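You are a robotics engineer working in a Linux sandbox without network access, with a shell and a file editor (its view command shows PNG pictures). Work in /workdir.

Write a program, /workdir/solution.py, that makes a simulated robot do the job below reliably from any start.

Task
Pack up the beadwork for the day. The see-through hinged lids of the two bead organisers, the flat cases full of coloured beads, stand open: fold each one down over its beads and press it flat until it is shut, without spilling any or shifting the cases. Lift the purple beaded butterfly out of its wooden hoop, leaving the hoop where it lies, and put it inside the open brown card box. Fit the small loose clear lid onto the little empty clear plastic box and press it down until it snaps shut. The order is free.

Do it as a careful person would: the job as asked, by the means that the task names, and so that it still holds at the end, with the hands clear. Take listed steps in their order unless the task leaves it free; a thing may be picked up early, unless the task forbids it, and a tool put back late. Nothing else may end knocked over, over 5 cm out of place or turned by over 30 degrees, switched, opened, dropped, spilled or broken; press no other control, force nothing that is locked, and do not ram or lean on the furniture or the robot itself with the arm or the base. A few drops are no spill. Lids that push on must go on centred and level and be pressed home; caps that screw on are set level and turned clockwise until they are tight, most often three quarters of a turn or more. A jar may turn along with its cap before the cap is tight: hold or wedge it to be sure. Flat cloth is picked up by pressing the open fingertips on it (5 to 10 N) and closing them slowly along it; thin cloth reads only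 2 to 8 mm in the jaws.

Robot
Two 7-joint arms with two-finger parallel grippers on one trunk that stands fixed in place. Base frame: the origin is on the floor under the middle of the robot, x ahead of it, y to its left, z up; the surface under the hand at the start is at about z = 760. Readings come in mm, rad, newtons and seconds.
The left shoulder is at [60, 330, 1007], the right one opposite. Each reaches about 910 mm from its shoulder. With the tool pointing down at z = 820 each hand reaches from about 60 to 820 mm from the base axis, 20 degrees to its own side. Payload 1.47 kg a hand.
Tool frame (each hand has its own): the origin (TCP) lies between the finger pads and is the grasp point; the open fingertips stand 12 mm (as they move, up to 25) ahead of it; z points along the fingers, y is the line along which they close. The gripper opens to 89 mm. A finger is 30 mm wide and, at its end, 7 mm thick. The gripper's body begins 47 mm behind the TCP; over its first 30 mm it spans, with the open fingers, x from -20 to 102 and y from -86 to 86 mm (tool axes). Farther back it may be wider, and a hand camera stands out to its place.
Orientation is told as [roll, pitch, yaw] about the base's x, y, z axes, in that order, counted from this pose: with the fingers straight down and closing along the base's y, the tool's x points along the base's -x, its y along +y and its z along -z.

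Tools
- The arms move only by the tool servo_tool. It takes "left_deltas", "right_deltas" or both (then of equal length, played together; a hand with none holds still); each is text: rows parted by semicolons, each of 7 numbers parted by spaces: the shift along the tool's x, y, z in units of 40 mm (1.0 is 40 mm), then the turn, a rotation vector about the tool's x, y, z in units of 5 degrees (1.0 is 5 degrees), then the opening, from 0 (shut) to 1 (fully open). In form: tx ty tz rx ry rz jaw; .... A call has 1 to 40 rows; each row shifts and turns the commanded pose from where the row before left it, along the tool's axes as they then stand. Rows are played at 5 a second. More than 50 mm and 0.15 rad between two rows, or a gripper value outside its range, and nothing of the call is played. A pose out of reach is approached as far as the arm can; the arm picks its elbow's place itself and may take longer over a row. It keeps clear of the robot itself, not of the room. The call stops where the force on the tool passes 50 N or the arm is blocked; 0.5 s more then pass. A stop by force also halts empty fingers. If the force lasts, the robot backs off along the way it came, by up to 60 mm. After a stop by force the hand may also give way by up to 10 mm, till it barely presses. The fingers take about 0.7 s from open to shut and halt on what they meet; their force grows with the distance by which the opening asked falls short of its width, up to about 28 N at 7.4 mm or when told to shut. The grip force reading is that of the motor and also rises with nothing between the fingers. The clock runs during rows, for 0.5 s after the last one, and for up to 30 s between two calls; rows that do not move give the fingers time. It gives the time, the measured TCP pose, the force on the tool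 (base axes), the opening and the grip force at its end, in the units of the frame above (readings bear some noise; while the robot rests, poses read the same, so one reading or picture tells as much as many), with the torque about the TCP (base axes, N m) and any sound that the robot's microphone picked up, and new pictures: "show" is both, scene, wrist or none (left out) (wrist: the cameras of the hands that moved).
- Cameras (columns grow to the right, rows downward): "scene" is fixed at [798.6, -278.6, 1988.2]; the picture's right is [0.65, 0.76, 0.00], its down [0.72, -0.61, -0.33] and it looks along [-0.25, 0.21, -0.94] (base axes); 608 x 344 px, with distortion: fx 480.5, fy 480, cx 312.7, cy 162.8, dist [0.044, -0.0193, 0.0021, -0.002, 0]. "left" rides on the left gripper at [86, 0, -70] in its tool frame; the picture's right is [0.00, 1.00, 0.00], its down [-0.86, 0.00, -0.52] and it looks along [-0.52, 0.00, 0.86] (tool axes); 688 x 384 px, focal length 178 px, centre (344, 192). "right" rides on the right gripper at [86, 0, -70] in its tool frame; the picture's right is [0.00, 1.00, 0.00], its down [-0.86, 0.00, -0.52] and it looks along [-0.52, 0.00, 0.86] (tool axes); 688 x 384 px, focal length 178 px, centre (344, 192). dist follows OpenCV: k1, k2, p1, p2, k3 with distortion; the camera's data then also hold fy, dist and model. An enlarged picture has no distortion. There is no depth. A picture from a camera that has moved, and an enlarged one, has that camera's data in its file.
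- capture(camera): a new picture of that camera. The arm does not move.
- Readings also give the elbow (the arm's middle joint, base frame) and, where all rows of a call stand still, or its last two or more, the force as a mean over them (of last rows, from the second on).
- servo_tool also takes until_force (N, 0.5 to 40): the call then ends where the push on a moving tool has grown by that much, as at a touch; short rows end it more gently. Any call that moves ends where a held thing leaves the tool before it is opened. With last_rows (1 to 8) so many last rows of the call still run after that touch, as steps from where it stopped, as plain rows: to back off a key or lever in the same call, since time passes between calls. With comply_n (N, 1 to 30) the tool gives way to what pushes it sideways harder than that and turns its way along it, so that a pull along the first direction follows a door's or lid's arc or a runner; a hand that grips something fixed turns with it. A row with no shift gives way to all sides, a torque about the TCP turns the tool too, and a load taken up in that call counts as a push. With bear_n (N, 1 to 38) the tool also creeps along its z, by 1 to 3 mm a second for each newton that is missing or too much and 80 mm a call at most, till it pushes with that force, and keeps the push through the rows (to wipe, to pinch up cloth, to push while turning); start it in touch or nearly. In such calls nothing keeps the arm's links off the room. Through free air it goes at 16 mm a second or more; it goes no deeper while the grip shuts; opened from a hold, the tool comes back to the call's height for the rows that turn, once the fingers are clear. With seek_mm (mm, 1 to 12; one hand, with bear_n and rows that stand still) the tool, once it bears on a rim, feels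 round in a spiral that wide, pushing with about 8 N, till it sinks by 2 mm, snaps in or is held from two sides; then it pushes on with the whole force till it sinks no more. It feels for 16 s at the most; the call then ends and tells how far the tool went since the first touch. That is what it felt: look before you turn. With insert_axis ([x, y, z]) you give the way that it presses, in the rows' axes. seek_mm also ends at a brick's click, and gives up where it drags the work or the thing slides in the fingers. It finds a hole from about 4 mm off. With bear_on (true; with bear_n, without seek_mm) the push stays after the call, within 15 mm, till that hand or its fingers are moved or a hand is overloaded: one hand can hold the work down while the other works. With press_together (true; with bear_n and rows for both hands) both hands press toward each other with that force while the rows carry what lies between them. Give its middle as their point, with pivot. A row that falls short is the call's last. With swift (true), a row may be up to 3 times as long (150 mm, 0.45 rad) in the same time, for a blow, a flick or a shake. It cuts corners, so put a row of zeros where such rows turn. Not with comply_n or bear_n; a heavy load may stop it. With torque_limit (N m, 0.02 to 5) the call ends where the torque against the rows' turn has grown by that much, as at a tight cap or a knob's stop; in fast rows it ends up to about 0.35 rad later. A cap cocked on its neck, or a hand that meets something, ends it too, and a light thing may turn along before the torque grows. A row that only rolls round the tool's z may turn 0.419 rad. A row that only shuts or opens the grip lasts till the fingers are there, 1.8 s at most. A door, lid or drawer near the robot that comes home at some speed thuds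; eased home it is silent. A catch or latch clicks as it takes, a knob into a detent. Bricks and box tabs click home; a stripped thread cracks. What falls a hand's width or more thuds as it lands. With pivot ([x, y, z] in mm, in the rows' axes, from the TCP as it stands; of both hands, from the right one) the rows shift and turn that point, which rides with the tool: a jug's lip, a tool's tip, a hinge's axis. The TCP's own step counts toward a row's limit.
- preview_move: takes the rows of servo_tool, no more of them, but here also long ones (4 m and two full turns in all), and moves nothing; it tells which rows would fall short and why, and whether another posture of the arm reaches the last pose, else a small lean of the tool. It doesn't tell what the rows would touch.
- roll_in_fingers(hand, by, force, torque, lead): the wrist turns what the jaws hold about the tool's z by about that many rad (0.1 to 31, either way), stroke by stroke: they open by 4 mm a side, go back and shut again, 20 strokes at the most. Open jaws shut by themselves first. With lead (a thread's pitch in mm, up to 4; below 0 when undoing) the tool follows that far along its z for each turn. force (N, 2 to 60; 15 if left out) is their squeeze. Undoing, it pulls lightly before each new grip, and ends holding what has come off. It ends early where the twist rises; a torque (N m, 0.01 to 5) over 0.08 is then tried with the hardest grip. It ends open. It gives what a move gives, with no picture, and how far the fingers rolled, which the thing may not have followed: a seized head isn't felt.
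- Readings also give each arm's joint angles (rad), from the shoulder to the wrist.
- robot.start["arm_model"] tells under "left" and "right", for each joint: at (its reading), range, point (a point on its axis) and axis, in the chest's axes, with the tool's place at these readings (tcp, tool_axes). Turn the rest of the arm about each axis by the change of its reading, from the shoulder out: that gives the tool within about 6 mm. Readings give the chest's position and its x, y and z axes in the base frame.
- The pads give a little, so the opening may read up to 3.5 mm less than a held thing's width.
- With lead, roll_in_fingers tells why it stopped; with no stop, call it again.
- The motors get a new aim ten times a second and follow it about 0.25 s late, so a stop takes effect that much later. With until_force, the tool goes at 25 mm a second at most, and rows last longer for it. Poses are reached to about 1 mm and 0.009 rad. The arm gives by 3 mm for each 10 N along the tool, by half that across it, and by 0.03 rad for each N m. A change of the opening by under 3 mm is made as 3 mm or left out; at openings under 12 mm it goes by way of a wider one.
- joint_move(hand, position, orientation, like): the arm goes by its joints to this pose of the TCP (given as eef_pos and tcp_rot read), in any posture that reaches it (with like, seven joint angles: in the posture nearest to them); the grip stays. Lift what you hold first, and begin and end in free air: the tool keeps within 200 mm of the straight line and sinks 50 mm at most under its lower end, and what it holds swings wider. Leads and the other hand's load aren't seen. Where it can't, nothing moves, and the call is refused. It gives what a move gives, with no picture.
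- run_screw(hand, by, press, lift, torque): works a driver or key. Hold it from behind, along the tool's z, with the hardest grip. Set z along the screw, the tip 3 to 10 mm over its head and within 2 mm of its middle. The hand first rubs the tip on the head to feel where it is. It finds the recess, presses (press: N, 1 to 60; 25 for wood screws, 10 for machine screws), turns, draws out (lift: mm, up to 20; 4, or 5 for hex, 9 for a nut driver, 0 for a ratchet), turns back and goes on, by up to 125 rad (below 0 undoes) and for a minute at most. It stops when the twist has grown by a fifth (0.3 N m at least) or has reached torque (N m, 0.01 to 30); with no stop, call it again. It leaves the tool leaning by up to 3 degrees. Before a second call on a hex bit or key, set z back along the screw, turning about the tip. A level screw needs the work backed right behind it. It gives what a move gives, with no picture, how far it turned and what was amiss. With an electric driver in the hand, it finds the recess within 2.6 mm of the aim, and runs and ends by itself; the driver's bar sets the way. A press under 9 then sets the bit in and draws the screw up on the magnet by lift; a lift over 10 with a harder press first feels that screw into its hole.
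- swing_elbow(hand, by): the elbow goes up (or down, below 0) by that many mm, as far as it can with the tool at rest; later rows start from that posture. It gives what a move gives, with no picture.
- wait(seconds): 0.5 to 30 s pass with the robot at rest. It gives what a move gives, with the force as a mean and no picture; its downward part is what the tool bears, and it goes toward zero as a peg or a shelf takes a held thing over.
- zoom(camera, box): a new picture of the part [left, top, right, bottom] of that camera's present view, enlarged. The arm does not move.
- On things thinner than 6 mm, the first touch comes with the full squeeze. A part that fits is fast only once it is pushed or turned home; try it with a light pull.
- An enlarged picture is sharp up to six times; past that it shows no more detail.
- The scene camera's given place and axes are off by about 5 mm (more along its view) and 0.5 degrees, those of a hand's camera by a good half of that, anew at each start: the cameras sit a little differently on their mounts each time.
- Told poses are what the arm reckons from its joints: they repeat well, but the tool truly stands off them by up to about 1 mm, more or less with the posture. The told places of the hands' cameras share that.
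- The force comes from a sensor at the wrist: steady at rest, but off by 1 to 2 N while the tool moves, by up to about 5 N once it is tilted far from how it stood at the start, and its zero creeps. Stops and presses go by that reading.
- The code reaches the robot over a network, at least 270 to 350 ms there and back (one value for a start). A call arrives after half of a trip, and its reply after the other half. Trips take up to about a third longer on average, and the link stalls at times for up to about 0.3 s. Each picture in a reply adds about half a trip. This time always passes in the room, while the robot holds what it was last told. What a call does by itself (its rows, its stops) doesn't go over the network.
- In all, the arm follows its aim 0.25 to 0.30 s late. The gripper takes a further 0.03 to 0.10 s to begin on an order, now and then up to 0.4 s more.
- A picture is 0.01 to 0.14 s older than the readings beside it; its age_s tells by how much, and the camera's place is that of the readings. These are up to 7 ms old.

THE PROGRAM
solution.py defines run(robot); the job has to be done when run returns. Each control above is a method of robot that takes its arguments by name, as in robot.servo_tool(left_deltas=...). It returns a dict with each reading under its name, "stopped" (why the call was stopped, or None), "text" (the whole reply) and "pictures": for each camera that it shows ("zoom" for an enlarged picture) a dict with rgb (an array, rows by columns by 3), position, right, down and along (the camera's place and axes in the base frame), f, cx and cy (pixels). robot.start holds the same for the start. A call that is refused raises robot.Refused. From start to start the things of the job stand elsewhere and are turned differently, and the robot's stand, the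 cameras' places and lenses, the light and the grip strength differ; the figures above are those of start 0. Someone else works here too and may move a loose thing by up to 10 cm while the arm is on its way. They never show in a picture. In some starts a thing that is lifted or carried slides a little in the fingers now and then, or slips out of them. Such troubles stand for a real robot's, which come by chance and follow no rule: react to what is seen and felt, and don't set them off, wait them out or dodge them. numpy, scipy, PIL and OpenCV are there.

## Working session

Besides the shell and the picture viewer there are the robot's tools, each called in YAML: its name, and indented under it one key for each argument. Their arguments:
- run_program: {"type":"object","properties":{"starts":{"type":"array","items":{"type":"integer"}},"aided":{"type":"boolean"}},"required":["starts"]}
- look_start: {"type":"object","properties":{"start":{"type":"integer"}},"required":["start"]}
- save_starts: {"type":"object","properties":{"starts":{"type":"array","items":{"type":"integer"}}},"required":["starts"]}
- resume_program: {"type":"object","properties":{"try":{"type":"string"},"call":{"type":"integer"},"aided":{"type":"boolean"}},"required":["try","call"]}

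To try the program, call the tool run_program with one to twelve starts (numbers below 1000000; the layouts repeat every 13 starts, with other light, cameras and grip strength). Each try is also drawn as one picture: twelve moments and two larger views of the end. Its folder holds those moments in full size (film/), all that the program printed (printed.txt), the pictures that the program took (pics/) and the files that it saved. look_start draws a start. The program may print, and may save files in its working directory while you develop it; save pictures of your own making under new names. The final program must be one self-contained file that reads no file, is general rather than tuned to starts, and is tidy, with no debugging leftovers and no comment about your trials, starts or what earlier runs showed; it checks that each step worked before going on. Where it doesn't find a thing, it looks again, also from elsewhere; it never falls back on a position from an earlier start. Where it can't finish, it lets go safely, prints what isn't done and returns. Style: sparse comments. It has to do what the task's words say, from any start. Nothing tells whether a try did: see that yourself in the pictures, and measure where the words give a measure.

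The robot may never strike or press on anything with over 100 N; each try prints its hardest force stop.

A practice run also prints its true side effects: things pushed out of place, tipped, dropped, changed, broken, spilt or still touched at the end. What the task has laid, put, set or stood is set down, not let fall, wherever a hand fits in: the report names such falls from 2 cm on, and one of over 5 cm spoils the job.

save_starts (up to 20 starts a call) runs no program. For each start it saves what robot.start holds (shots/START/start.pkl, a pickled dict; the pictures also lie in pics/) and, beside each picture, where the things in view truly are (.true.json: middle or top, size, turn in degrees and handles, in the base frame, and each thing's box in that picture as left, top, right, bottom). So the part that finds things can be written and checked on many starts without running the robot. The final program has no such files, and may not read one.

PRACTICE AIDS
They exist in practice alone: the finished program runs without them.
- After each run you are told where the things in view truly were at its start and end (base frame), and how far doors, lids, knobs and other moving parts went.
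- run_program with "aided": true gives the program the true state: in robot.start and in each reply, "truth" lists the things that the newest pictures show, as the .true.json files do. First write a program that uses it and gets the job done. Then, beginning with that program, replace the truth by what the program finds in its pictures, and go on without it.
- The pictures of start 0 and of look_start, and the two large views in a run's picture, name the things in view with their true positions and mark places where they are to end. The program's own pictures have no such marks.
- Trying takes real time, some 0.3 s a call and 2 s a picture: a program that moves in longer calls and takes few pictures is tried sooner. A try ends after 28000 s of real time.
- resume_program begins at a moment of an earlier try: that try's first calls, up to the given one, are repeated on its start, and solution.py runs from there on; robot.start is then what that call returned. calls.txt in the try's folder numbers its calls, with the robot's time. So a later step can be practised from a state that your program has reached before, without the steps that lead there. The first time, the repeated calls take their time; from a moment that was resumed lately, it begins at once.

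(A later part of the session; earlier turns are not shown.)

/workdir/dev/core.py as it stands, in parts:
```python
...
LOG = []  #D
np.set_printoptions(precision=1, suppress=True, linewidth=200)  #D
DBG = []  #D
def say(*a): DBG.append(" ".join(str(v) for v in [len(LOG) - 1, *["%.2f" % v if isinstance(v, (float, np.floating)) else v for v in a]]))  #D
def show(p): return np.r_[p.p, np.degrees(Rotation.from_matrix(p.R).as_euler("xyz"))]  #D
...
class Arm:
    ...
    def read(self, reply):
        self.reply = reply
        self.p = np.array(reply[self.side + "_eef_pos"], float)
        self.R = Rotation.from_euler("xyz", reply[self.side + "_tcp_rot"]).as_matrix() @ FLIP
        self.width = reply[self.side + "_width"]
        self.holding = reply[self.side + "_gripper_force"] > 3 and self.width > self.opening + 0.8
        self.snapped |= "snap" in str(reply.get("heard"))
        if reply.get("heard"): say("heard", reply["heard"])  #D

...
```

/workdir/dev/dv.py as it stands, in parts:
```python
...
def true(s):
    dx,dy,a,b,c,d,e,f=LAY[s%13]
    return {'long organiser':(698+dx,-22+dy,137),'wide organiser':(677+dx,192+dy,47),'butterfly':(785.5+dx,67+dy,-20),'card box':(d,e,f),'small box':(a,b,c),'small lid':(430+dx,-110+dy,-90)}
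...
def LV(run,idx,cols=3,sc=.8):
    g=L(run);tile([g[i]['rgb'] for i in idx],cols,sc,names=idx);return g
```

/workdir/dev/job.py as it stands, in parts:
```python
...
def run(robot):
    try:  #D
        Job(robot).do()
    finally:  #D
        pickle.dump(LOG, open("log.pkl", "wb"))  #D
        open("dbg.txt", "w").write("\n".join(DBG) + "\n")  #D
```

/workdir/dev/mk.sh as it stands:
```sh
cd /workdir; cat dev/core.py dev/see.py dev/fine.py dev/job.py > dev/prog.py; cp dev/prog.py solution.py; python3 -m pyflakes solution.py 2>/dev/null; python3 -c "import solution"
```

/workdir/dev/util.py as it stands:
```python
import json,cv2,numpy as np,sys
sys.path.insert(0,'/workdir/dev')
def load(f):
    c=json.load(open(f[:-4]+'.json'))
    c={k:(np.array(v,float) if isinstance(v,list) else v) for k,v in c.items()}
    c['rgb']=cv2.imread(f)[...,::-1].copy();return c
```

```bash
cd /workdir && cat dev/dv.py; cat runs/024_start5/dbg.txt | cut -c1-260; cat runs/024_start5/printed.txt
```

```text
import sys,pickle,json,glob,cv2,numpy as np
sys.path.insert(0,'/workdir/dev')
from prog import *
np.set_printoptions(precision=2,suppress=True,linewidth=200)
def V(d):
    v=View.__new__(View);v.__dict__.update(d);return v
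def logs():
    return {int(f.split('start')[1].split('/')[0]):pickle.load(open(f,'rb')) for f in sorted(glob.glob('/workdir/runs/019_*/log.pkl'))}
def tile(ims,cols,sc=1,out='/workdir/dev/t.png',names=None):
    ims=[np.nan_to_num(i) for i in ims];ims=[np.clip(i if i.ndim==3 else np.dstack([i]*3),0,255).astype(np.uint8) for i in ims]
    H=max(i.shape[0] for i in ims);W=max(i.shape[1] for i in ims);rows=(len(ims)+cols-1)//cols
    M=np.zeros((rows*H,cols*W,3),np.uint8)
    for k,i in enumerate(ims):
        i=np.ascontiguousarray(i)
        if names: cv2.putText(i,str(names[k]),(3,14),0,.5,(255,255,0),1)
        M[k//cols*H:k//cols*H+i.shape[0],k%cols*W:k%cols*W+i.shape[1]]=i
    cv2.imwrite(out,cv2.resize(M[...,::-1],None,fx=sc,fy=sc,interpolation=cv2.INTER_AREA if sc<1 else cv2.INTER_CUBIC))
def shot(i,cam='scene'):
    s=pickle.load(open(f'/workdir/shots/{i}/start.pkl','rb'));return View(s['pictures'][cam])
def shot_truth(i):
    T={}
    for c in ['scene','left','right']:
        for t in json.load(open(f'/workdir/shots/{i}/pics/000_{c}.true.json'))['things']: T[t['name']+('_top' if 'top' in t else '')]=t
    return T
def rect(v,C,a,hu,hv,res,z,slope=0,grid=10,gam=1):
    us=np.arange(hu,-hu,-res);vs=np.arange(hv,-hv,-res);U,W=np.meshgrid(us,vs,indexing='ij')
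    P=point(C,z)+U[...,None]*(toward(a)+slope*UP)+W[...,None]*toward(a+np.pi/2)
    w=np.nan_to_num(v.sample(P));w=np.ascontiguousarray((255*(w/255)**gam).astype(np.uint8))
    if grid:
        for k in range(-200,200,grid):
            y=int(round((hu-k)/res));x=int(round((hv-k)/res))
            o=w.copy();cv2.line(o,(0,y),(3000,y),(0,255,0),1);cv2.line(o,(x,0),(x,3000),(0,255,0),1);w=cv2.addWeighted(w,.6,o,.4,0)
            cv2.putText(w,str(k),(2,y-2),0,.4,(255,255,0),1);cv2.putText(w,str(k),(x+2,12),0,.4,(255,255,0),1)
    return w
LAY={0:(50,-50,306,87,149,312,259,69),1:(0,-50,335,-69,-35,302,291,-11),2:(0,0,336,-181,-19,377,292,-80),3:(50,-100,288,-244,39,408,25,169),4:(0,-50,329,-144,-176,272,135,109),5:(0,-50,378,173,138,288,-65,66),6:(0,-50,343,26,66,344,301,30),7:(0,0,345,-226,-172,315,328,-166),8:(0,0,246,-23,45,363,282,-126),9:(0,-50,234,-58,59,306,295,177),10:(0,-100,212,-161,104,322,100,-176),11:(50,-100,447,-126,90,309,129,-158),12:(0,-50,377,-219,34,285,175,-151)}
def true(s):
    dx,dy,a,b,c,d,e,f=LAY[s%13]
    return {'long organiser':(698+dx,-22+dy,137),'wide organiser':(677+dx,192+dy,47),'butterfly':(785.5+dx,67+dy,-20),'card box':(d,e,f),'small box':(a,b,c),'small lid':(430+dx,-110+dy,-90)}
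SHAPES=ORGANISERS+[BUTTERFLY,CARD_BOX,SMALL_BOX,SMALL_LID]
def report(v,s,sh,centre,span,grain,count=3):
    f=match(v,sh,np.array(centre,float),760+sh.height,span,grain,count);t=true(s)[sh.name]
    hit=[k for k,x in enumerate(f) if np.hypot(*(x.place[:2]-t[:2]))<22]
    oth=[x for k,x in enumerate(f) if k not in hit]
    o='%.2f'%oth[0].score if oth else '-'
    if oth and (not hit or hit[0]>0): o+='@%d,%d'%tuple(oth[0].place[:2])
    if not hit: return 'MISS/'+o
    x=f[hit[0]];return '%.2f/%s e%.0f,%.0f,%.0f'%(x.score,o,*(x.place[:2]-t[:2]),np.degrees(wrap(x.angle-rad(t[2]),sh.period)))
def draw(v,P,sc=2,im=None,col=(255,0,0)):
    im=cv2.resize(v.rgb,None,fx=sc,fy=sc,interpolation=cv2.INTER_CUBIC) if im is None else im
    for u in v.project(P): cv2.circle(im,(int(round((u[0]*sc-.5)*16)),int(round((u[1]*sc-.5)*16))),14,col,-1,cv2.LINE_AA,4)
    return im
def rel(a,b): return np.r_[a.R.T@(b.p-a.p),np.degrees(Rotation.from_matrix(a.R.T@b.R).as_rotvec())]
from util import load
MA=np.array([[0,1,0],[-0.8563,0,-0.5165],[-0.5165,0,0.8563]]);MO=np.array([86.2,0,-69.5])
def old(f,cal=None):
    v=View(load(f));R=Rotation.from_matrix(v.axes.T@MA).as_matrix();h=Pose(v.origin-R@MO,R)
    if cal is not None: v.origin=h.at(cal[0]);v.axes=cal[1]@R.T
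    return v,h
def calib(v,h,w):
    f,sh=fit_fingers(v,h,w);print('cal',rel(h,f),sh);return f.R.T@(v.origin-f.p),v.axes@f.R
def outline3(o,pose,th=0): 
    P=along(o,1.2)[0];P=np.c_[P,0*P[:,0]-th];return pose.at(P)
def pr(tag,p,sh): print(tag,p.p,np.degrees(Rotation.from_matrix(p.R).as_euler('xyz')),'%.2f'%sh)
def L(run): return pickle.load(open(glob.glob(f'/workdir/runs/{run}*/log.pkl')[0],'rb'))
def LV(run,idx,cols=3,sc=.8):
    g=L(run);tile([g[i]['rgb'] for i in idx],cols,sc,names=idx);return g
-1 candidates long organiser [703.4 -80.3] 0.74 [676.6 101.1] 0.56
-1 candidates wide organiser [684.3 134. ] 0.78
-1 candidates butterfly [791.7  12. ] 1.33 [783.7 -85.4] 0.78
-1 candidates card box [294.  -72.3] 0.74 [ 865.9 -118.3] 0.74 [878.6 138.9] 0.72 [547.  482.8] 0.68
-1 candidates small box [384.9 163.7] 1.36 [ 435.  -166.6] 1.15 [806.   40.4] 0.79 [764.5  -5.9] 0.77
-1 candidates small lid [ 436.2 -168.1] 1.17 [814.7  42.7] 0.77 [764.5  -4.5] 0.76 [505.5  17.4] 0.74
0 calibrate right 0.97 [2.8 1.1 1.1]
1 sight long organiser [697.2 -73.8 783. ] 136.71 0.92
1 knuckles -0.05 0.64 [-0.7 -0.7  0. ]
2 sight long organiser [696.7 -73.8 783. ] 136.82 0.90
3 sight long organiser [696.8 -74.  783. ] 136.70 0.79
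3 lid height 98 28.80
3 heard thud
3 pressed True [-0.6  0.  -2.6]
3 lid height 98 26.30
3 lid height 35 26.30
4 calibrate left 1.00 [ 2.7  0.1 -1.6]
5 sight wide organiser [676.9 140.3 783. ] 47.19 1.00
5 knuckles 0.04 0.79 [-0.7  0.7  0. ]
6 sight wide organiser [676.8 140.  783. ] 47.12 0.94
7 sight wide organiser [676.9 140.1 783. ] 47.28 0.83
7 lid height 128 28.40
7 pressed True [-0.3  0.2 -2.4]
7 lid height 128 25.80
7 lid height 35 26.20
8 sight card box [288.3 -65.6 795. ] 66.59 1.16
9 sight butterfly [783.   17.2 776. ] 340.82 1.62
11 butterfly [782.8  17.5 777.2  -1.4  -8.3 -18.6] 0.58
12 relook left 15.00 0 [783.7  17.2 777.9  -0.6  -7.8 -19.1] 0.50
12 corner [4.8 0.2 0. ] [-0.1, 0.9, 0.5]
12 gripped 10.80 11.10
12 lifted 9.70 8.40
12 carry [792.5  14.8 875.3] 9.70 7.30
12 angle -156.00 rel -27.67
12 carry [281.8 -81.  873.1] 9.70 7.30
13 sight card box [287.2 -66.5 795. ] 66.31 0.59
13 carry [280.  -82.5 873.5] 9.70 7.10
13 set down [280.4 -69.8 765.4] True
14 sight butterfly [286.5 -68.5 776. ] 272.85 1.68
16 butterfly [286.2 -67.9 763.7   1.5   0.1 -87.6] 0.72
17 sight small box [377.8 172.3 777.6] 138.82 1.50
17 genuine small box [377.5 172.5 777.6   0.    0.  138.4] 1.00 opacity 0.72
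18 sight small lid [ 430.6 -160.1  765. ] 89.96 1.33
18 genuine small lid [ 430.6 -160.2  765.    -0.    -0.    89.9] 0.96 opacity 0.49
19 sight small lid [ 430.1 -158.8  765. ] 90.05 1.38
19 genuine small lid [ 430.  -160.   765.    -0.    -0.    90.1] 0.95 opacity 0.52
19 table [ 430.  -160.3  782.3]
19 gripped 43.10 24.00 [ 428.9 -160.6  784.6]
19 carry [ 428.8 -160.2  827.1] 43.10 24.00
19 STOP right None [416.5 119.5 827.6] ['right hand out of reach, approached as far as the arm can: row 17 (row 17: joint 1 at its end (1 is at the shoulder); short by 6.0 mm and 0.017 rad)']
19 carry [416.5 119.5 827.6] 43.10 24.20
20 sight small box [378.3 172.6 777.6] 138.23 1.53
20 genuine small box [378.4 172.7 777.6   0.    0.  138.5] 0.99 opacity 0.88
21 lid in hand [ -0.6   0.1  19.4 180.   -0.   -0. ] 0.27
21 STOP right None [416.5 120.5 828. ] ['right hand out of reach, approached as far as the arm can: row 1 (row 1: joint 1 at its end (1 is at the shoulder); short by 8.0 mm and 0.017 rad)']
21 carry [416.5 120.5 828. ] 43.10 24.00
21 STOP right None [415.3 120.2 826.7] ['right hand out of reach, approached as far as the arm can: row 1 (row 1: joint 1 at its end (1 is at the shoulder); short by 4.0 mm and 0.0 rad)']
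21 STOP right None [415.2 121.7 826.9] ['right hand out of reach, approached as far as the arm can: row 1 (row 1: joint 1 at its end (1 is at the shoulder); short by 4.0 mm and 0.0 rad)']
21 STOP right None [415.3 121.5 826.6] ['right hand out of reach, approached as far as the arm can: row 1 (row 1: joint 1 at its end (1 is at the shoulder); short by 4.0 mm and 0.0 rad)']
21 STOP right None [415.4 122.1 818.2] ['right hand out of reach, approached as far as the arm can: row 1 (row 1: joint 1 at its end (1 is at the shoulder); short by 33.0 mm and 0.052 rad)']
21 hook 15.80 seated 12.00 [426.9 128.6 814. ] [0.3, -0.4, -0.4]
21 pressed 4.50 [0.1, -0.1, -0.4]
21 pressed -4.10 [0.3, 0.2, -0.3]
21 carry [427.9 128.7 812.3] 43.10 24.00
21 carry [453.5  94.6 829.1] 43.10 24.20
22 sight small box [379.2 171.5 777.6] 138.93 1.11
22 genuine small box [378.2 172.8 777.6   0.   -0.  138.6] 0.59 opacity 0.79
23 sight small box [379.3 171.6 777.6] 138.68 1.10
23 genuine small box [378.2 172.9 777.6   0.   -0.  138.4] 0.59 opacity 0.80
23 sight small box [490.2 174.5 777.6] 90.00 0.72
23 sight small box [490.3 242.9 777.6] 89.99 0.67
23 FAILED the small box is no longer where it was
23 STOP right None [ 453.3   95.4 1045.2] ['right hand out of reach, approached as far as the arm can: row 5 (row 5: joint 1 at its end (1 is at the shoulder); short by 6.0 mm and 0.0 rad)']
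23 STOP left None [381.9 179.3 975.7] ['left hand out of reach, approached as far as the arm can: row 17 (row 17: the arm would meet the other arm; short by 21.0 mm and 0.0 rad)']
23 FAILED the left hand did not get there
23 STOP left stopped in row 5 (right hand): the force on the tool passed its limit at 50 N (the readings are from after the stop); the commanded pose is now the measured one [ 374.8  167.1 1047.6] []
23 candidates small box [443.9 210.4] 0.96 [156.9 415. ] 0.92 [803.8 -61. ] 0.89 [332.  -82.9] 0.85
24 sight small box [449.1 188.5 777.6] 90.66 0.20
25 sight small box [377.6 172.2 777.6] 138.91 1.25
25 genuine small box [376.8 172.2 777.6  -0.    0.  137.7] 0.85 opacity 0.64
25 STOP left None [423.8 202.9 981.8] ['left hand out of reach, approached as far as the arm can: row 3 (row 3: the arm would meet the other arm; short by 14.0 mm and 0.035 rad)']
25 FAILED the left hand did not get there
Trying to snap the small lid on: the small box is no longer where it was.
Trying to snap the small lid on: the left hand did not get there.
Trying to snap the small lid on: the left hand did not get there.
Not done: snap the small lid on
```

```bash
cd /workdir && python3 -c "
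import pickle,numpy as np
s=pickle.load(open('shots/0/start.pkl','rb'))
for side in ('left','right'):
    m=s['arm_model'][side]
    for k,v in m.items(): print(side,k,np.round(np.array(v,float),3).tolist())
"; cat runs/024_start3/dbg.txt | cut -c1-300 | sed -n '20,80p'
```

```text
left at [0.846, -0.429, -0.234, 2.076, -0.096, 1.485, -2.5]
left range [[-3.054, 3.054], [-2.025, 2.059], [-3.054, 3.054], [-0.052, 3.159], [-3.054, 3.054], [-1.658, 3.107], [-3.054, 3.054]]
left point [[60.0, 330.0, 0.0], [60.0, 330.0, 0.0], [-20.9, 421.3, 266.4], [19.0, 394.6, 287.7], [302.4, 192.8, 335.3], [302.4, 192.8, 335.3], [363.3, 147.3, 238.3]]
left axis [[0.0, 0.0, -1.0], [0.748, 0.663, 0.0], [0.276, -0.312, -0.909], [0.588, 0.803, -0.096], [-0.799, 0.595, 0.085], [0.598, 0.802, -0.001], [0.0, 0.001, 1.0]]
left slides [0.0, 0.0, 0.0, 0.0, 0.0, 0.0, 0.0]
left tcp [363.3, 147.2, 88.5]
left tool_axes [[-1.0, -0.001, 0.0], [-0.001, 1.0, -0.001], [-0.0, -0.001, -1.0]]
right at [-0.683, 0.139, -0.018, 1.513, 0.002, 1.49, 2.44]
right range [[-3.054, 3.054], [-2.025, 2.059], [-3.054, 3.054], [-0.052, 3.159], [-3.054, 3.054], [-1.658, 3.107], [-3.054, 3.054]]
right point [[60.0, -330.0, 0.0], [60.0, -330.0, 0.0], [91.5, -355.6, 290.2], [131.2, -389.2, 282.9], [396.8, -613.5, 332.4], [396.8, -613.5, 332.4], [454.8, -662.5, 235.4]]
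right axis [[0.0, 0.0, 1.0], [0.631, 0.776, 0.0], [0.107, -0.087, 0.99], [0.645, 0.764, -0.003], [0.761, -0.644, -0.081], [0.646, 0.764, -0.0], [-0.0, 0.0, -1.0]]
right slides [0.0, 0.0, 0.0, 0.0, 0.0, 0.0, 0.0]
right tcp [454.8, -662.5, 85.6]
right tool_axes [[-1.0, -0.0, 0.0], [-0.0, 1.0, 0.0], [-0.0, 0.0, -1.0]]
6 sight wide organiser [727.5  90.8 783. ] 47.21 0.94
7 sight wide organiser [727.7  90.8 783. ] 47.44 0.84
7 lid height 128 27.90
7 pressed True [-0.6  0.4 -1.5]
7 lid height 128 26.40
7 lid height 35 26.40
8 sight card box [407.6  24.2 795. ] 168.65 1.12
9 sight butterfly [833.  -31.5 776. ] 340.78 1.63
10 sight butterfly [833.7 -31.9 776. ] 340.89 1.63
12 butterfly [833.6 -31.9 777.8  -0.9  -8.6 -19. ] 0.56
13 relook left 35.00 0 [833.7 -31.9 778.3  -0.1  -8.7 -19.2] 0.48
13 corner [ 5.3  0.1 -0.3] [0.0, -0.2, 1.2]
13 gripped 10.10 13.20
13 lifted 9.40 9.00
13 carry [832.8 -31.3 873.5] 7.20 21.40
13 FAILED the butterfly slipped out
14 sight card box [407.8  23.7 795. ] 168.79 1.12
15 sight butterfly [832.6 -32.2 776. ] 344.20 1.60
17 butterfly [833.  -31.7 773.9  -5.6  -3.9 -15.3] 0.57
17 FAILED the butterfly is out of reach
18 sight card box [407.9  23.6 795. ] 168.66 1.11
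19 sight butterfly [832.3 -32.1 776. ] 344.22 1.60
21 butterfly [832.9 -31.8 774.4  -6.5  -4.5 -15.2] 0.60
21 FAILED the butterfly is out of reach
22 sight small box [ 287.5 -244.5  777.6] 39.24 1.45
22 genuine small box [ 287.4 -243.7  777.6   -0.     0.    39.3] 1.00 opacity 0.67
23 sight small lid [ 479.4 -210.7  765. ] 89.99 1.29
23 genuine small lid [ 479.7 -210.7  765.    -0.     0.    89.9] 1.00 opacity 0.42
24 sight small lid [ 479.8 -211.1  765. ] 90.24 1.09
24 genuine small lid [ 479.7 -210.9  765.     0.     0.    90. ] 1.00 opacity 0.30
24 table [ 480.  -211.2  781.9]
24 gripped 43.20 26.50 [ 479.9 -211.3  784.2]
24 carry [ 479.4 -211.2  828. ] 43.20 26.10
24 carry [ 321.8 -215.   828.4] 43.20 25.80
25 sight small box [ 287.6 -244.7  777.6] 39.27 1.43
25 genuine small box [ 287.8 -244.1  777.6   -0.     0.    39.3] 1.00 opacity 0.66
26 lid in hand [ -1.4   0.1  19.4 180.   -0.    0.1] 1.00
26 carry [ 285.9 -249.7  813.2] 43.20 25.60
26 hook -0.46 seated -2.71 [ 286.4 -242.7  799.3] [0.1, -0.6, 1.5]
26 heard snap
26 pressed -4.51 [0.9, -0.1, 10.1]
```

```bash
cd /workdir && ls runs/024_start5 runs/024_start5/film; cat runs/024_start5/calls.txt | sed -n '95,200p' | cut -c1-110
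```

```text
runs/024_start5:
calls.txt
dbg.txt
film
film.png
log.pkl
pics
printed.txt
solution.py

runs/024_start5/film:
00_0s.png
01_16s.png
02_42s.png
03_63s.png
04_91s.png
05_107s.png
06_144s.png
07_174s.png
08_223s.png
09_265s.png
10_330s.png
11_369s.png
95 206.4 s zoom
96 208.2 s servo_tool
97 209.4 s servo_tool
98 210.6 s wait
99 211.8 s servo_tool
100 213.1 s wait
101 214.4 s wait
102 222.6 s servo_tool
103 223.6 s servo_tool
104 225.6 s servo_tool
105 227.7 s servo_tool
106 230.1 s servo_tool
107 231.3 s wait
108 231.7 s zoom
109 233.9 s servo_tool
110 235.2 s wait
111 235.4 s zoom
112 237.0 s servo_tool
113 238.3 s wait
114 239.6 s wait
115 239.9 s zoom
116 243.2 s servo_tool
117 244.5 s wait
118 245.8 s wait
119 246.1 s zoom
120 251.5 s servo_tool
121 256.1 s servo_tool
122 257.4 s wait
123 257.6 s zoom
124 261.2 s servo_tool
125 262.2 s servo_tool
126 263.5 s wait
127 264.8 s wait
128 265.1 s zoom
129 266.7 s servo_tool
130 268.0 s wait
131 269.0 s servo_tool
132 270.3 s wait
133 271.3 s servo_tool
134 272.6 s wait
135 277.3 s servo_tool
136 279.1 s servo_tool
137 280.7 s servo_tool
138 282.7 s servo_tool
139 286.9 s servo_tool
140 288.2 s wait
141 288.5 s zoom
142 290.2 s wait
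143 290.5 s zoom
144 291.7 s servo_tool
145 292.7 s servo_tool
146 294.0 s wait
147 295.2 s servo_tool
148 296.5 s wait
149 297.5 s servo_tool
150 298.8 s wait
151 302.4 s servo_tool
152 303.5 s servo_tool
153 312.3 s servo_tool
154 315.8 s servo_tool
155 318.6 s servo_tool
156 321.4 s servo_tool
157 325.0 s servo_tool
158 328.6 s servo_tool
159 330.4 s servo_tool
160 332.1 s servo_tool
161 333.4 s wait
162 334.7 s wait
163 334.9 s zoom
164 336.6 s wait
165 336.9 s zoom
166 342.7 s servo_tool
167 344.7 s servo_tool
168 346.6 s servo_tool
169 348.7 s servo_tool
170 352.9 s servo_tool
171 354.7 s servo_tool
172 355.0 s capture
173 357.5 s servo_tool
174 358.8 s wait
175 360.1 s wait
176 360.4 s zoom
177 361.9 s wait
178 362.2 s zoom
179 364.0 s servo_tool
180 369.0 s servo_tool
```

```bash
cd /workdir/dev && python3 -c "
from dv import *
LV('024_start3',[10,12,13,15,16,17],2,1.0)"
```

```text
(no output)
```

View /workdir/dev/t.png

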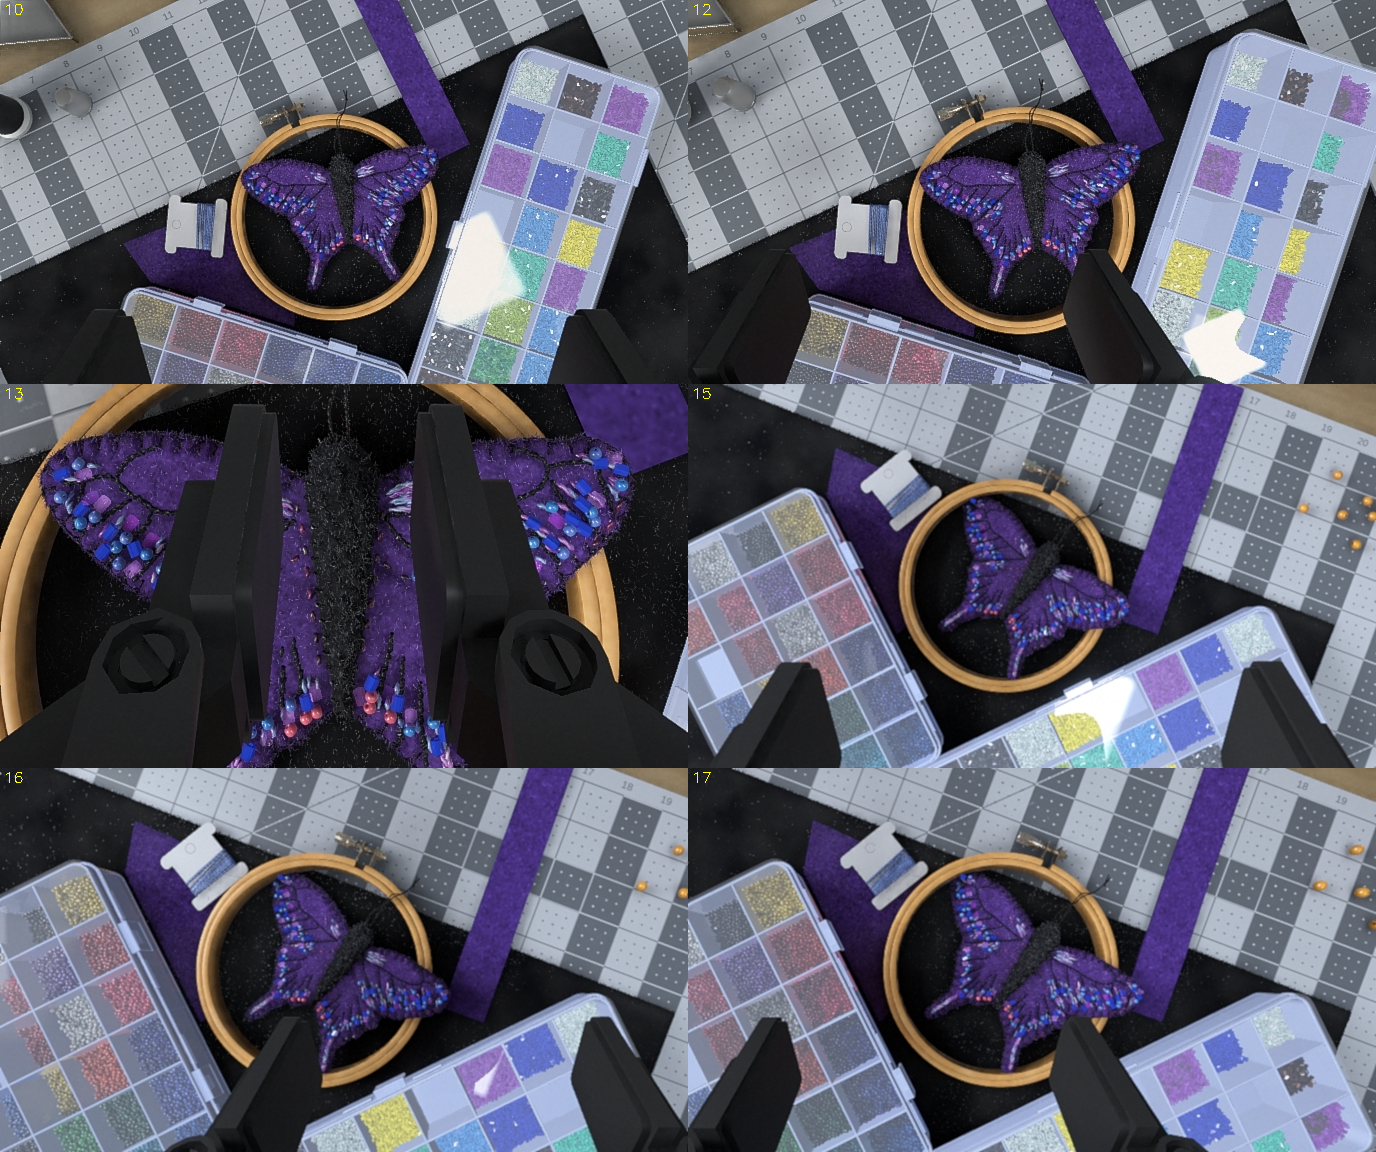

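```bash
cd /workdir && python3 -c "
import json
for t in json.load(open('shots/0/pics/000_scene.true.json'))['things']:
    if 'butter' in t['name'] or 'hoop' in t['name']: print(t)
"; for r in runs/02[1-4]*; do echo $r; grep -hE "relook|corner|lifted|carry .*(87|86)[0-9]\.|slipped|missed|gripped (1|9|8|7)" $r/dbg.txt 2>/dev/null | cut -c1-110| head -8; done
```

```text
{'name': 'beaded felt butterfly', 'centre': [828.0, 15.0, 777.0], 'size': [121.0, 126.0, 25.0], 'yaw': -90.0, 'tilt': 0, 'foot_top_z': [764.0, 789.0], 'box': [392, 227, 442, 279]}
runs/021_start2
runs/022_start2
runs/023_start10
runs/023_start2
runs/023_start3
runs/024_start10
12 relook right 20.00 0 [784.2 -32.2 777.3  -0.4  -7.9 -19. ] 0.49
12 corner [ 5.   1.  -0.4] [0.2, 0.3, 0.7]
12 gripped 10.50 11.30
12 lifted 9.80 5.90
12 carry [788.  -34.8 873.4] 10.10 6.20
12 carry [335.3 100.3 872.5] 10.10 6.20
13 carry [337.2  98.7 872. ] 10.10 5.90
runs/024_start11
13 relook left 35.00 0 [833.7 -31.5 778.8  -0.5  -8.1 -18.9] 0.44
13 corner [ 5.4 -0.7 -0.7] [0.2, -0.1, -0.1]
13 gripped 10.10 10.50
13 lifted 9.10 6.70
13 carry [832.8 -31.1 873.7] 9.10 6.20
13 carry [318.1 127.7 874. ] 9.10 6.60
14 carry [319.2 127.3 874. ] 9.10 6.10
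runs/024_start12
12 relook left 15.00 0 [785.3  18.8 778.9  -0.2  -8.  -19.1] 0.49
12 corner [ 4.7  0.3 -0.4] [0.0, -0.1, 1.3]
12 gripped 11.60 9.60
12 lifted 10.40 6.80
12 carry [793.7  15.  874.1] 9.90 6.10
12 carry [301.9 181.4 872.3] 9.90 5.70
13 carry [302.6 182.2 872.3] 9.90 6.30
runs/024_start3
13 relook left 35.00 0 [833.7 -31.9 778.3  -0.1  -8.7 -19.2] 0.48
13 corner [ 5.3  0.1 -0.3] [0.0, -0.2, 1.2]
13 gripped 10.10 13.20
13 lifted 9.40 9.00
13 carry [832.8 -31.3 873.5] 7.20 21.40
13 FAILED the butterfly slipped out
runs/024_start5
12 relook left 15.00 0 [783.7  17.2 777.9  -0.6  -7.8 -19.1] 0.50
12 corner [4.8 0.2 0. ] [-0.1, 0.9, 0.5]
12 gripped 10.80 11.10
12 lifted 9.70 8.40
12 carry [792.5  14.8 875.3] 9.70 7.30
12 carry [281.8 -81.  873.1] 9.70 7.30
13 carry [280.  -82.5 873.5] 9.70 7.10
runs/024_start8
12 relook left 15.00 0 [784.5  68.2 778.4  -0.3  -7.5 -19.3] 0.48
12 corner [ 5.  -0.   0.1] [0.6, 0.3, 0.4]
12 gripped 10.30 12.90
12 lifted 9.20 9.00
12 carry [793.5  65.5 874.9] 9.70 7.70
12 carry [372.7 294.8 874.6] 9.20 7.70
13 carry [373.3 296.3 875.6] 9.20 7.40
```

```bash
cd /workdir && for r in 009 010 011 012 013; do echo == $r; head -c 900 runs/${r}_start2/printed.txt; done
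```

```text
== 009
(35, 10, 0.5, 0, 0.08) start [781.0, 65.0, 777.0] -90.0 0 corner u,v,z 10.1 0.2 779.1 f0 0.2 [(10.9, 11.5, 3, np.float64(0.0)), (9.5, 8.8, 3), (9.5, 8.9, 4), (9.5, 8.3, 3)] [780.0, 65.0, 835.0]
STOP stopped in row 7 (left hand): the held thing left the tool; the commanded pose is now the measured one
(35, 6, 0.5, 1.5, 0.08) start [778.0, 58.0, 775.0] -91.0 3 corner u,v,z 5.5 0.8 778.6 f0 2.7 [(7.5, 0.1, 7, np.float64(0.5)), (7.5, 0.1, 7), (7.5, 0.1, 7), (7.5, 0.1, 7)] [781.0, 60.0, 774.0]
(35, 14, 0.5, 0, 0.08) start [781.0, 60.0, 774.0] -91.0 7 corner u,v,z 13.4 0.4 777.2 f0 0.8 [(7.5, 0.0, 8, np.float64(0.4)), (7.5, 0.1, 7), (7.5, 0.1, 7), (7.5, 0.1, 7)] [782.0, 60.0, 774.0]
(35, -5, 0.5, 0, 0.08) start [782.0, 60.0, 774.0] -90.0 8 corner u,v,z -6.2 1.3 776.1 f0 0.6 [(6.5, 0.7, 8, np.float64(0.7)), (6.5, 0.0, 8), (6.5, 0.1, 8), (6.5, 0.1, 8)] [785.0, 61.0, 774.0]
(25, 6, 0.5, 0, 0.08) == 010
 right t 74.0 p [777.4  69.3 835.9] err [-2.3 -2.4  2. ] [ 0 -2 -1] w 79.9 F [ 0.   0.6 -0.6] gf 0.1 ['right hand out of reach, approached as far as the arm can: row 7 (row 7: the arm is stretched; short by 4.0 mm and 0.0 rad)']
 right t 79.9 p [776.8  68.9 796.2] err [-2.9 -2.8 12.3] [ 1 -4 -2] w 79.9 F [ 0.2  0.4 -0.4] gf 0.1 ['right hand out of reach, approached as far as the arm can: row 22 (row 22: the arm is stretched; short by 3.0 mm and 0.0 rad)']
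low z 771.2555483752609 ([781.0, 65.0, 777.0], -90.0, 0)
 right t 83.6 p [774.2  66.5 813.2] err [-2.6 -2.4 11. ] [ 2 -3 -1] w 43.9 F [-0.2  0.3 -0.4] gf 0.1 []
([781.0, 65.0, 777.0], -90.0, 0)
 right t 86.1 p [774.   66.3 828.5] err [-2.8 -2.6 11.3] [ 2 -3 -1] w 43.9 F [-0.1 -0.2 -0.4] gf 0.1 []
([781.0, 65.0, 777.0], -90.0, 0)
 right t 88.0 p [773.8  66.1 888.2] err [-3.  -2.8 11. ] [ 2 -3 -1] w 43.9 F [-0.1 -0.2 -0.4] gf 0.0 []
([781== 011
 left t 74.0 p [789.7  67.6 830.5] err [0. 0. 0.] [0 0 0] w 22.1 F [ 0.6 -0.1 -0.1] gf 0.1 []
 left t 75.8 p [790.7  67.6 819.4] err [ 0.1  0.1 -1.4] [-3  1  3] w 22.1 F [0.6 0.  0. ] gf 0.1 []
 left t 79.3 p [790.4  67.2 807.7] err [0. 0. 0.] [-3  1  4] w 22.1 F [1.  0.  0.2] gf 0.1 []
corner [792.48183281  66.44227482 778.38432156] [('beaded felt butter', [781.0, 64.0, 777.0], -90.0, 2), ('embroidery hoop ou', [780.0, 81.0, 769.0], -93.0, 0)]
 left t 82.4 p [790.3  67.1 807.8] err [-0.1 -0.1  0.1] [-3  1  4] w 8.8 F [ 0.4  0.3 -0.2] gf 23.5 []
[('beaded felt butter', [782.0, 70.0, 777.0], -83.0, 6), ('embroidery hoop ou', [780.0, 81.0, 769.0], -93.0, 0)]
 left t 85.0 p [790.4  67.4 823.5] err [0.1 0.3 0.7] [-5  2  3] w 7.5 F [ 1.1  0.1 -0.5] gf 23.3 []
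[('beaded felt butter', [782.0, 71.0, 793.0], -81.0, 7), ('embroidery hoop ou', [780.0, 81.0, 769.0], -93.0, 0)]
 left t 87.2 p [789.9 == 012
 right t 2.5 p [ 430.  -110.2  899.8] err [ 0.  -0.2 -0.2] [-2 -2 -3] w 88.7 F [0.  0.5 0.1] gf 0.1 []
 right t 3.9 p [ 429.2 -110.2  829.8] err [-0.8 -0.2 -0.2] [-2 -2 -1] w 54.7 F [0.  0.3 0.1] gf 0.0 []
 right t 5.5 p [ 430.3 -109.3  790.4] err [0.3 0.7 0.4] [-2 -2 -1] w 54.7 F [ 0.1 -0.2 -0.1] gf 0.0 []
 right t 9.6 p [ 429.8 -109.8  782.4] err [0. 0. 0.] [-2 -2 -1] w 54.7 F [-0.1 -0.2  0.3] gf 0.2 []
 right t 10.6 p [ 429.6 -109.6  784.6] err [-0.2  0.2  0. ] [-2 -4 -1] w 54.7 F [0.2 0.4 0.1] gf 0.0 []
 right t 12.1 p [ 429.7 -109.6  784.5] err [-0.1  0.2 -0.1] [-2 -4 -1] w 43.2 F [0.  0.3 0. ] gf 20.7 []
[('ngs box', [336.0, -181.0, 769.0], -19.0, 0), ('box lid', [430.0, -110.0, 763.0], -90.0, 0)]
 right t 13.7 p [ 429.7 -109.8  814.7] err [-0.1  0.   0.1] [-2 -4 -1] w 43.2 F [0.1 0.4 0. ] gf 20.8 []
[('ngs box', [336.0, -181.0, 769.0], -19.0, 0), ('box lid', [430.0, -110.0, 793.0]== 013
(3, 0, 0) [ 3.8  0.6 32.7] 801.7 [ 0.  -0.1  1. ] [] [([336.0, -181.0, 769.0], -19.0, 1), ([340.0, -182.0, 780.0], 160.0, 0)]
(0, 3, 0) [ 0.4  2.9 33.2] 802.2 [-0.2  0.1  1. ] [] [([336.0, -181.0, 769.0], -19.0, 0), ([336.0, -179.0, 781.0], 160.0, 0)]
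(2, 0, 0) [ 2.1  0.5 32.8] 801.8 [0.  0.3 1. ] [] [([335.0, -181.0, 769.0], -19.0, 1), ([338.0, -182.0, 780.0], 160.0, 0)]
(0, 2, 0) [ 0.8  2.5 33. ] 802.0 [-0.1 -0.1  0.9] [] [([335.0, -181.0, 769.0], -19.0, 0), ([336.0, -179.0, 781.0], 160.0, 0)]
(1.2, 0, 0) [ 0.8  0.4 32.8] 801.8 [0.1 0.1 0.7] [] [([335.0, -181.0, 769.0], -19.0, 1), ([336.0, -181.0, 780.0], 160.0, 0)]
(0, 1.2, 0) [ 0.6  1.5 32.8] 801.8 [-0.1 -0.1  0.7] [] [([335.0, -181.0, 769.0], -19.0, 1), ([336.0, -180.0, 781.0], 160.0, 0)]
(0, 0, 5) [ 0.7 -0.2 32.9] 801.9 [ 0.  -0.1  0.5] [] [([335.0, -181.0, 769.0], -19.0, 0), ([336.0, -181.0, 781.0], 166.0, 0)]
(0, 0, 2.5) [-0.1 -0
```

```bash
cd /workdir && cat runs/024_start3/calls.txt | sed -n '70,100p' | tr '\n' ';'; ls runs/024_start3/pics | tr '\n' ' '; ls runs/024_start3/film
```

```text
70 169.8 s servo_tool;71 175.6 s servo_tool;72 177.0 s wait;73 178.4 s wait;74 178.7 s zoom;75 181.2 s servo_tool;76 182.5 s wait;77 183.9 s wait;78 184.2 s zoom;79 186.7 s servo_tool;80 188.1 s wait;81 188.4 s zoom;82 189.1 s preview_move;83 191.3 s servo_tool;84 193.4 s servo_tool;85 194.8 s wait;86 196.1 s wait;87 196.5 s zoom;88 198.0 s servo_tool;89 199.4 s wait;90 200.4 s servo_tool;91 201.8 s wait;92 202.9 s servo_tool;93 204.2 s wait;94 205.6 s wait;95 208.5 s servo_tool;96 210.9 s servo_tool;97 212.8 s servo_tool;98 214.9 s servo_tool;99 219.0 s servo_tool;100 220.4 s wait;000_left.json 000_left.png 000_right.json 000_right.png 000_scene.json 000_scene.png 006_scene.json 006_scene.png 011_zoom.json 011_zoom.png 015_zoom.json 015_zoom.png 019_zoom.json 019_zoom.png 026_zoom.json 026_zoom.png 049_zoom.json 049_zoom.png 053_zoom.json 053_zoom.png 058_zoom.json 058_zoom.png 066_zoom.json 066_zoom.png 084_zoom.json 084_zoom.png 090_zoom.json 090_zoom.png 096_zoom.json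 096_zoom.png 101_zoom.json 101_zoom.png 104_zoom.json 104_zoom.png 111_zoom.json 111_zoom.png 128_zoom.json 128_zoom.png 133_zoom.json 133_zoom.png 136_zoom.json 136_zoom.png 141_zoom.json 141_zoom.png 146_zoom.json 146_zoom.png 151_zoom.json 151_zoom.png 154_zoom.json 154_zoom.png 158_zoom.json 158_zoom.png 164_zoom.json 164_zoom.png 168_zoom.json 168_zoom.png 173_zoom.json 173_zoom.png 187_zoom.json 187_zoom.png 189_zoom.json 189_zoom.png 209_zoom.json 209_zoom.png 00_0s.png
01_17s.png
02_44s.png
03_65s.png
04_84s.png
05_110s.png
06_135s.png
07_181s.png
08_213s.png
09_258s.png
10_326s.png
11_381s.png
```

```bash
cd /workdir && cat > dev/x1.py <<'E'
import numpy as np
def run(robot):
    s=robot.start
    print({k:s[k] for k in s if k.startswith('left') or k in('stopped','heard')})
    print(s['text'][:600])
    r=robot.wait(seconds=0.5); print(r['left_width'],r['left_gripper_force'],[ (t['name'][:10],t.get('centre'),t.get('yaw'),t.get('tilt')) for t in r.get('truth',[]) if 'butter' in t['name']])
    r=robot.zoom(camera='left',box=[172,100,516,292]); print([ (t['name'][:10],t.get('centre'),t.get('yaw'),t.get('tilt')) for t in r.get('truth',[]) if 'butter' in t['name']])
E
cp dev/x1.py solution.py
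```

```text
(no output)
```

resume_program:
  try: "024_start3"
  call: 98
  aided: true

```text
start 3: the program ran to its end; ended at 217 s after 2 calls; force stops 0; side effects: butterfly is still touched; picture: runs/025_start3/film.png
truly, at the start (base frame, mm): cut bead organiser lid middle [709.0, -163.0, 831.0], turned to 91.0 degrees (shut 0.0, open 180.0); seed bead organiser lid middle [676.0, 139.0, 846.0], turned to 91.0 degrees (shut 0.0, open 180.0); beaded felt butterfly middle [828.0, -35.0, 777.0], turned -90.0 degrees; brown gift box top [408.0, 25.0, 761.0], turned 169.0 degrees; small findings box middle [288.0, -244.0, 769.0], turned 39.0 degrees; small findings box lid middle [480.0, -210.0, 763.0], turned -90.0 degrees; brown gift box middle [408.0, 25.0, 777.0], turned 169.0 degrees; tailor's chalk middle [612.0, -344.0, 763.0], turned -55.0 degrees
truly, at the end (base frame, mm): cut bead organiser lid middle [748.0, -123.0, 786.0], turned to -0.0 degrees (shut 0.0, open 180.0); seed bead organiser lid middle [729.0, 90.0, 786.0], turned to -0.0 degrees (shut 0.0, open 180.0); beaded felt butterfly middle [830.0, -26.0, 844.0], turned -81.0 degrees; brown gift box top [408.0, 25.0, 761.0], turned 169.0 degrees; small findings box middle [288.0, -244.0, 769.0], turned 39.0 degrees; embroidery hoop outer ring middle [828.0, -18.0, 769.0], turned -93.0 degrees; embroidery hoop inner ring middle [822.0, -18.0, 769.0], turned -93.0 degrees; embroidery hoop thumbscrew middle [899.0, -12.0, 769.0], turned to 0.0 degrees (shut 0.0, open 1440.0); grid mat middle [758.0, 0.0, 761.0], turned -90.0 degrees; blue floss bobbin middle [856.0, 68.0, 767.0], turned -30.0 degrees; purple felt offcut middle [816.0, 75.0, 765.0], turned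 -90.0 degrees; purple felt strip middle [912.0, -107.0, 764.0], its own corners [[827.0, -95.0, 765.0], [827.0, -121.0, 765.0], [997.0, -118.0, 764.0], [997.0, -92.0, 764.0]], 100% lying open; black felt sheet middle [724.0, 2.0, 764.0], turned -90.0 degrees; cut bead organiser middle [749.0, -122.0, 775.0], turned 137.0 degrees; seed bead organiser middle [730.0, 90.0, 775.0], turned 47.0 degrees; thimble middle [964.0, 105.0, 773.0], turned -90.0 degrees
truly, parts that move: cut bead organiser lid turns from 0 (shut) to 180 (open) degrees: 91 at the start, -0 to 91 on the way, -0 at the end; seed bead organiser lid turns from 0 (shut) to 180 (open) degrees: 91 at the start, -0 to 91 on the way, -0 at the end; iron heat dial turns from 0 (shut) to 270 (open) degrees: 0 at the start, 0 to 0 on the way, 0 at the end; embroidery hoop thumbscrew turns from 0 (shut) to 1440 (open) degrees: -0 at the start, -0 to -0 on the way, 0 at the end; light box power button slides from 0 (shut) to 2 (open) mm: -0 at the start, -0 to -0 on the way, -0 at the end; small hoop thumbscrew turns from 0 (shut) to 1440 (open) degrees: 0 at the start, 0 to 0 on the way, 0 at the end
{'stopped': None, 'left_eef_pos': [832.6, -31.1, 873.5], 'left_tcp_rot': [0.005, 0.759, 2.81], 'left_ft_force': [-0.1, -0.4, 0.5], 'left_moment': [0.09, 0.06, 0.07], 'left_width': 7.2, 'left_gripper_force': 20.5, 'left_joint angles': [0.258, 1.178, 0.386, 0.85, -0.757, 0.452, 0.511], 'left_elbow': [334.7, 237.1, 1074.2], "left joints allow a turn about the tool's z of": [3.665, -3.142]}
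time_s: 214.9
left_eef_pos: [832.6, -31.1, 873.5]
left_tcp_rot: [0.005, 0.759, 2.81]
left_ft_force: [-0.1, -0.4, 0.5]
left_moment: [0.09, 0.06, 0.07]
left_width: 7.2
left_gripper_force: 20.5
left_joint angles: [0.258, 1.178, 0.386, 0.85, -0.757, 0.452, 0.511]
left_elbow: [334.7, 237.1, 1074.2]
right_eef_pos: [259.4, -578.5, 1120.2]
right_tcp_rot: [-0.002, 0.002, 2.244]
right_ft_force: [0.0, -0.1, 0.2]
right_moment: [0.0, 0.0, -0.02]
right_width: 88.9
right_gripper_force: 0.1
right_joint angles: [-0.782, -0.522, -0.08, 2.084, -0.038, 1.574, 0.045]
right_elbow: [-13.9, -262.1, 1287.2]
left joint
7.2 20.9 [('beaded fel', [830.0, -26.0, 844.0], -81.0, 4)]
[('beaded fel', [830.0, -26.0, 844.0], -81.0, 4)]
```

```bash
cd /workdir && ls runs/025_start3/pics
```

```text
127_zoom.json
127_zoom.png
```

View /workdir/runs/025_start3/pics/127_zoom.png

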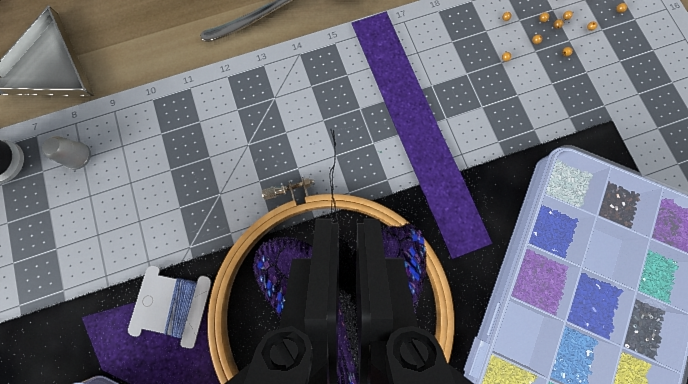

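```bash
cd /workdir && python3 - <<'E'
import re
s=open('dev/core.py').read()
s=s.replace('''self.holding = reply[self.side + "_gripper_force"] > 3 and self.width > self.opening + 0.8''','''self.joints = np.array(reply[self.side + "_joint angles"])
        self.holding = reply[self.side + "_gripper_force"] > 3 and self.width > 4
        JOINTS.append((len(LOG) - 1, self.side, self.p, self.R, self.joints, reply["time_s"], self.width, reply[self.side + "_gripper_force"]))  #D''')
s=s.replace("DBG = []  #D","DBG = []  #D\nJOINTS = []  #D")
open('dev/core.py','w').write(s)
s=open('dev/job.py').read()
s=s.replace('''        open("dbg.txt"''','''        pickle.dump(JOINTS, open("joints.pkl", "wb"))  #D
        open("dbg.txt"''')
open('dev/job.py','w').write(s)
E
sh dev/mk.sh
```

```text
(no output)
```

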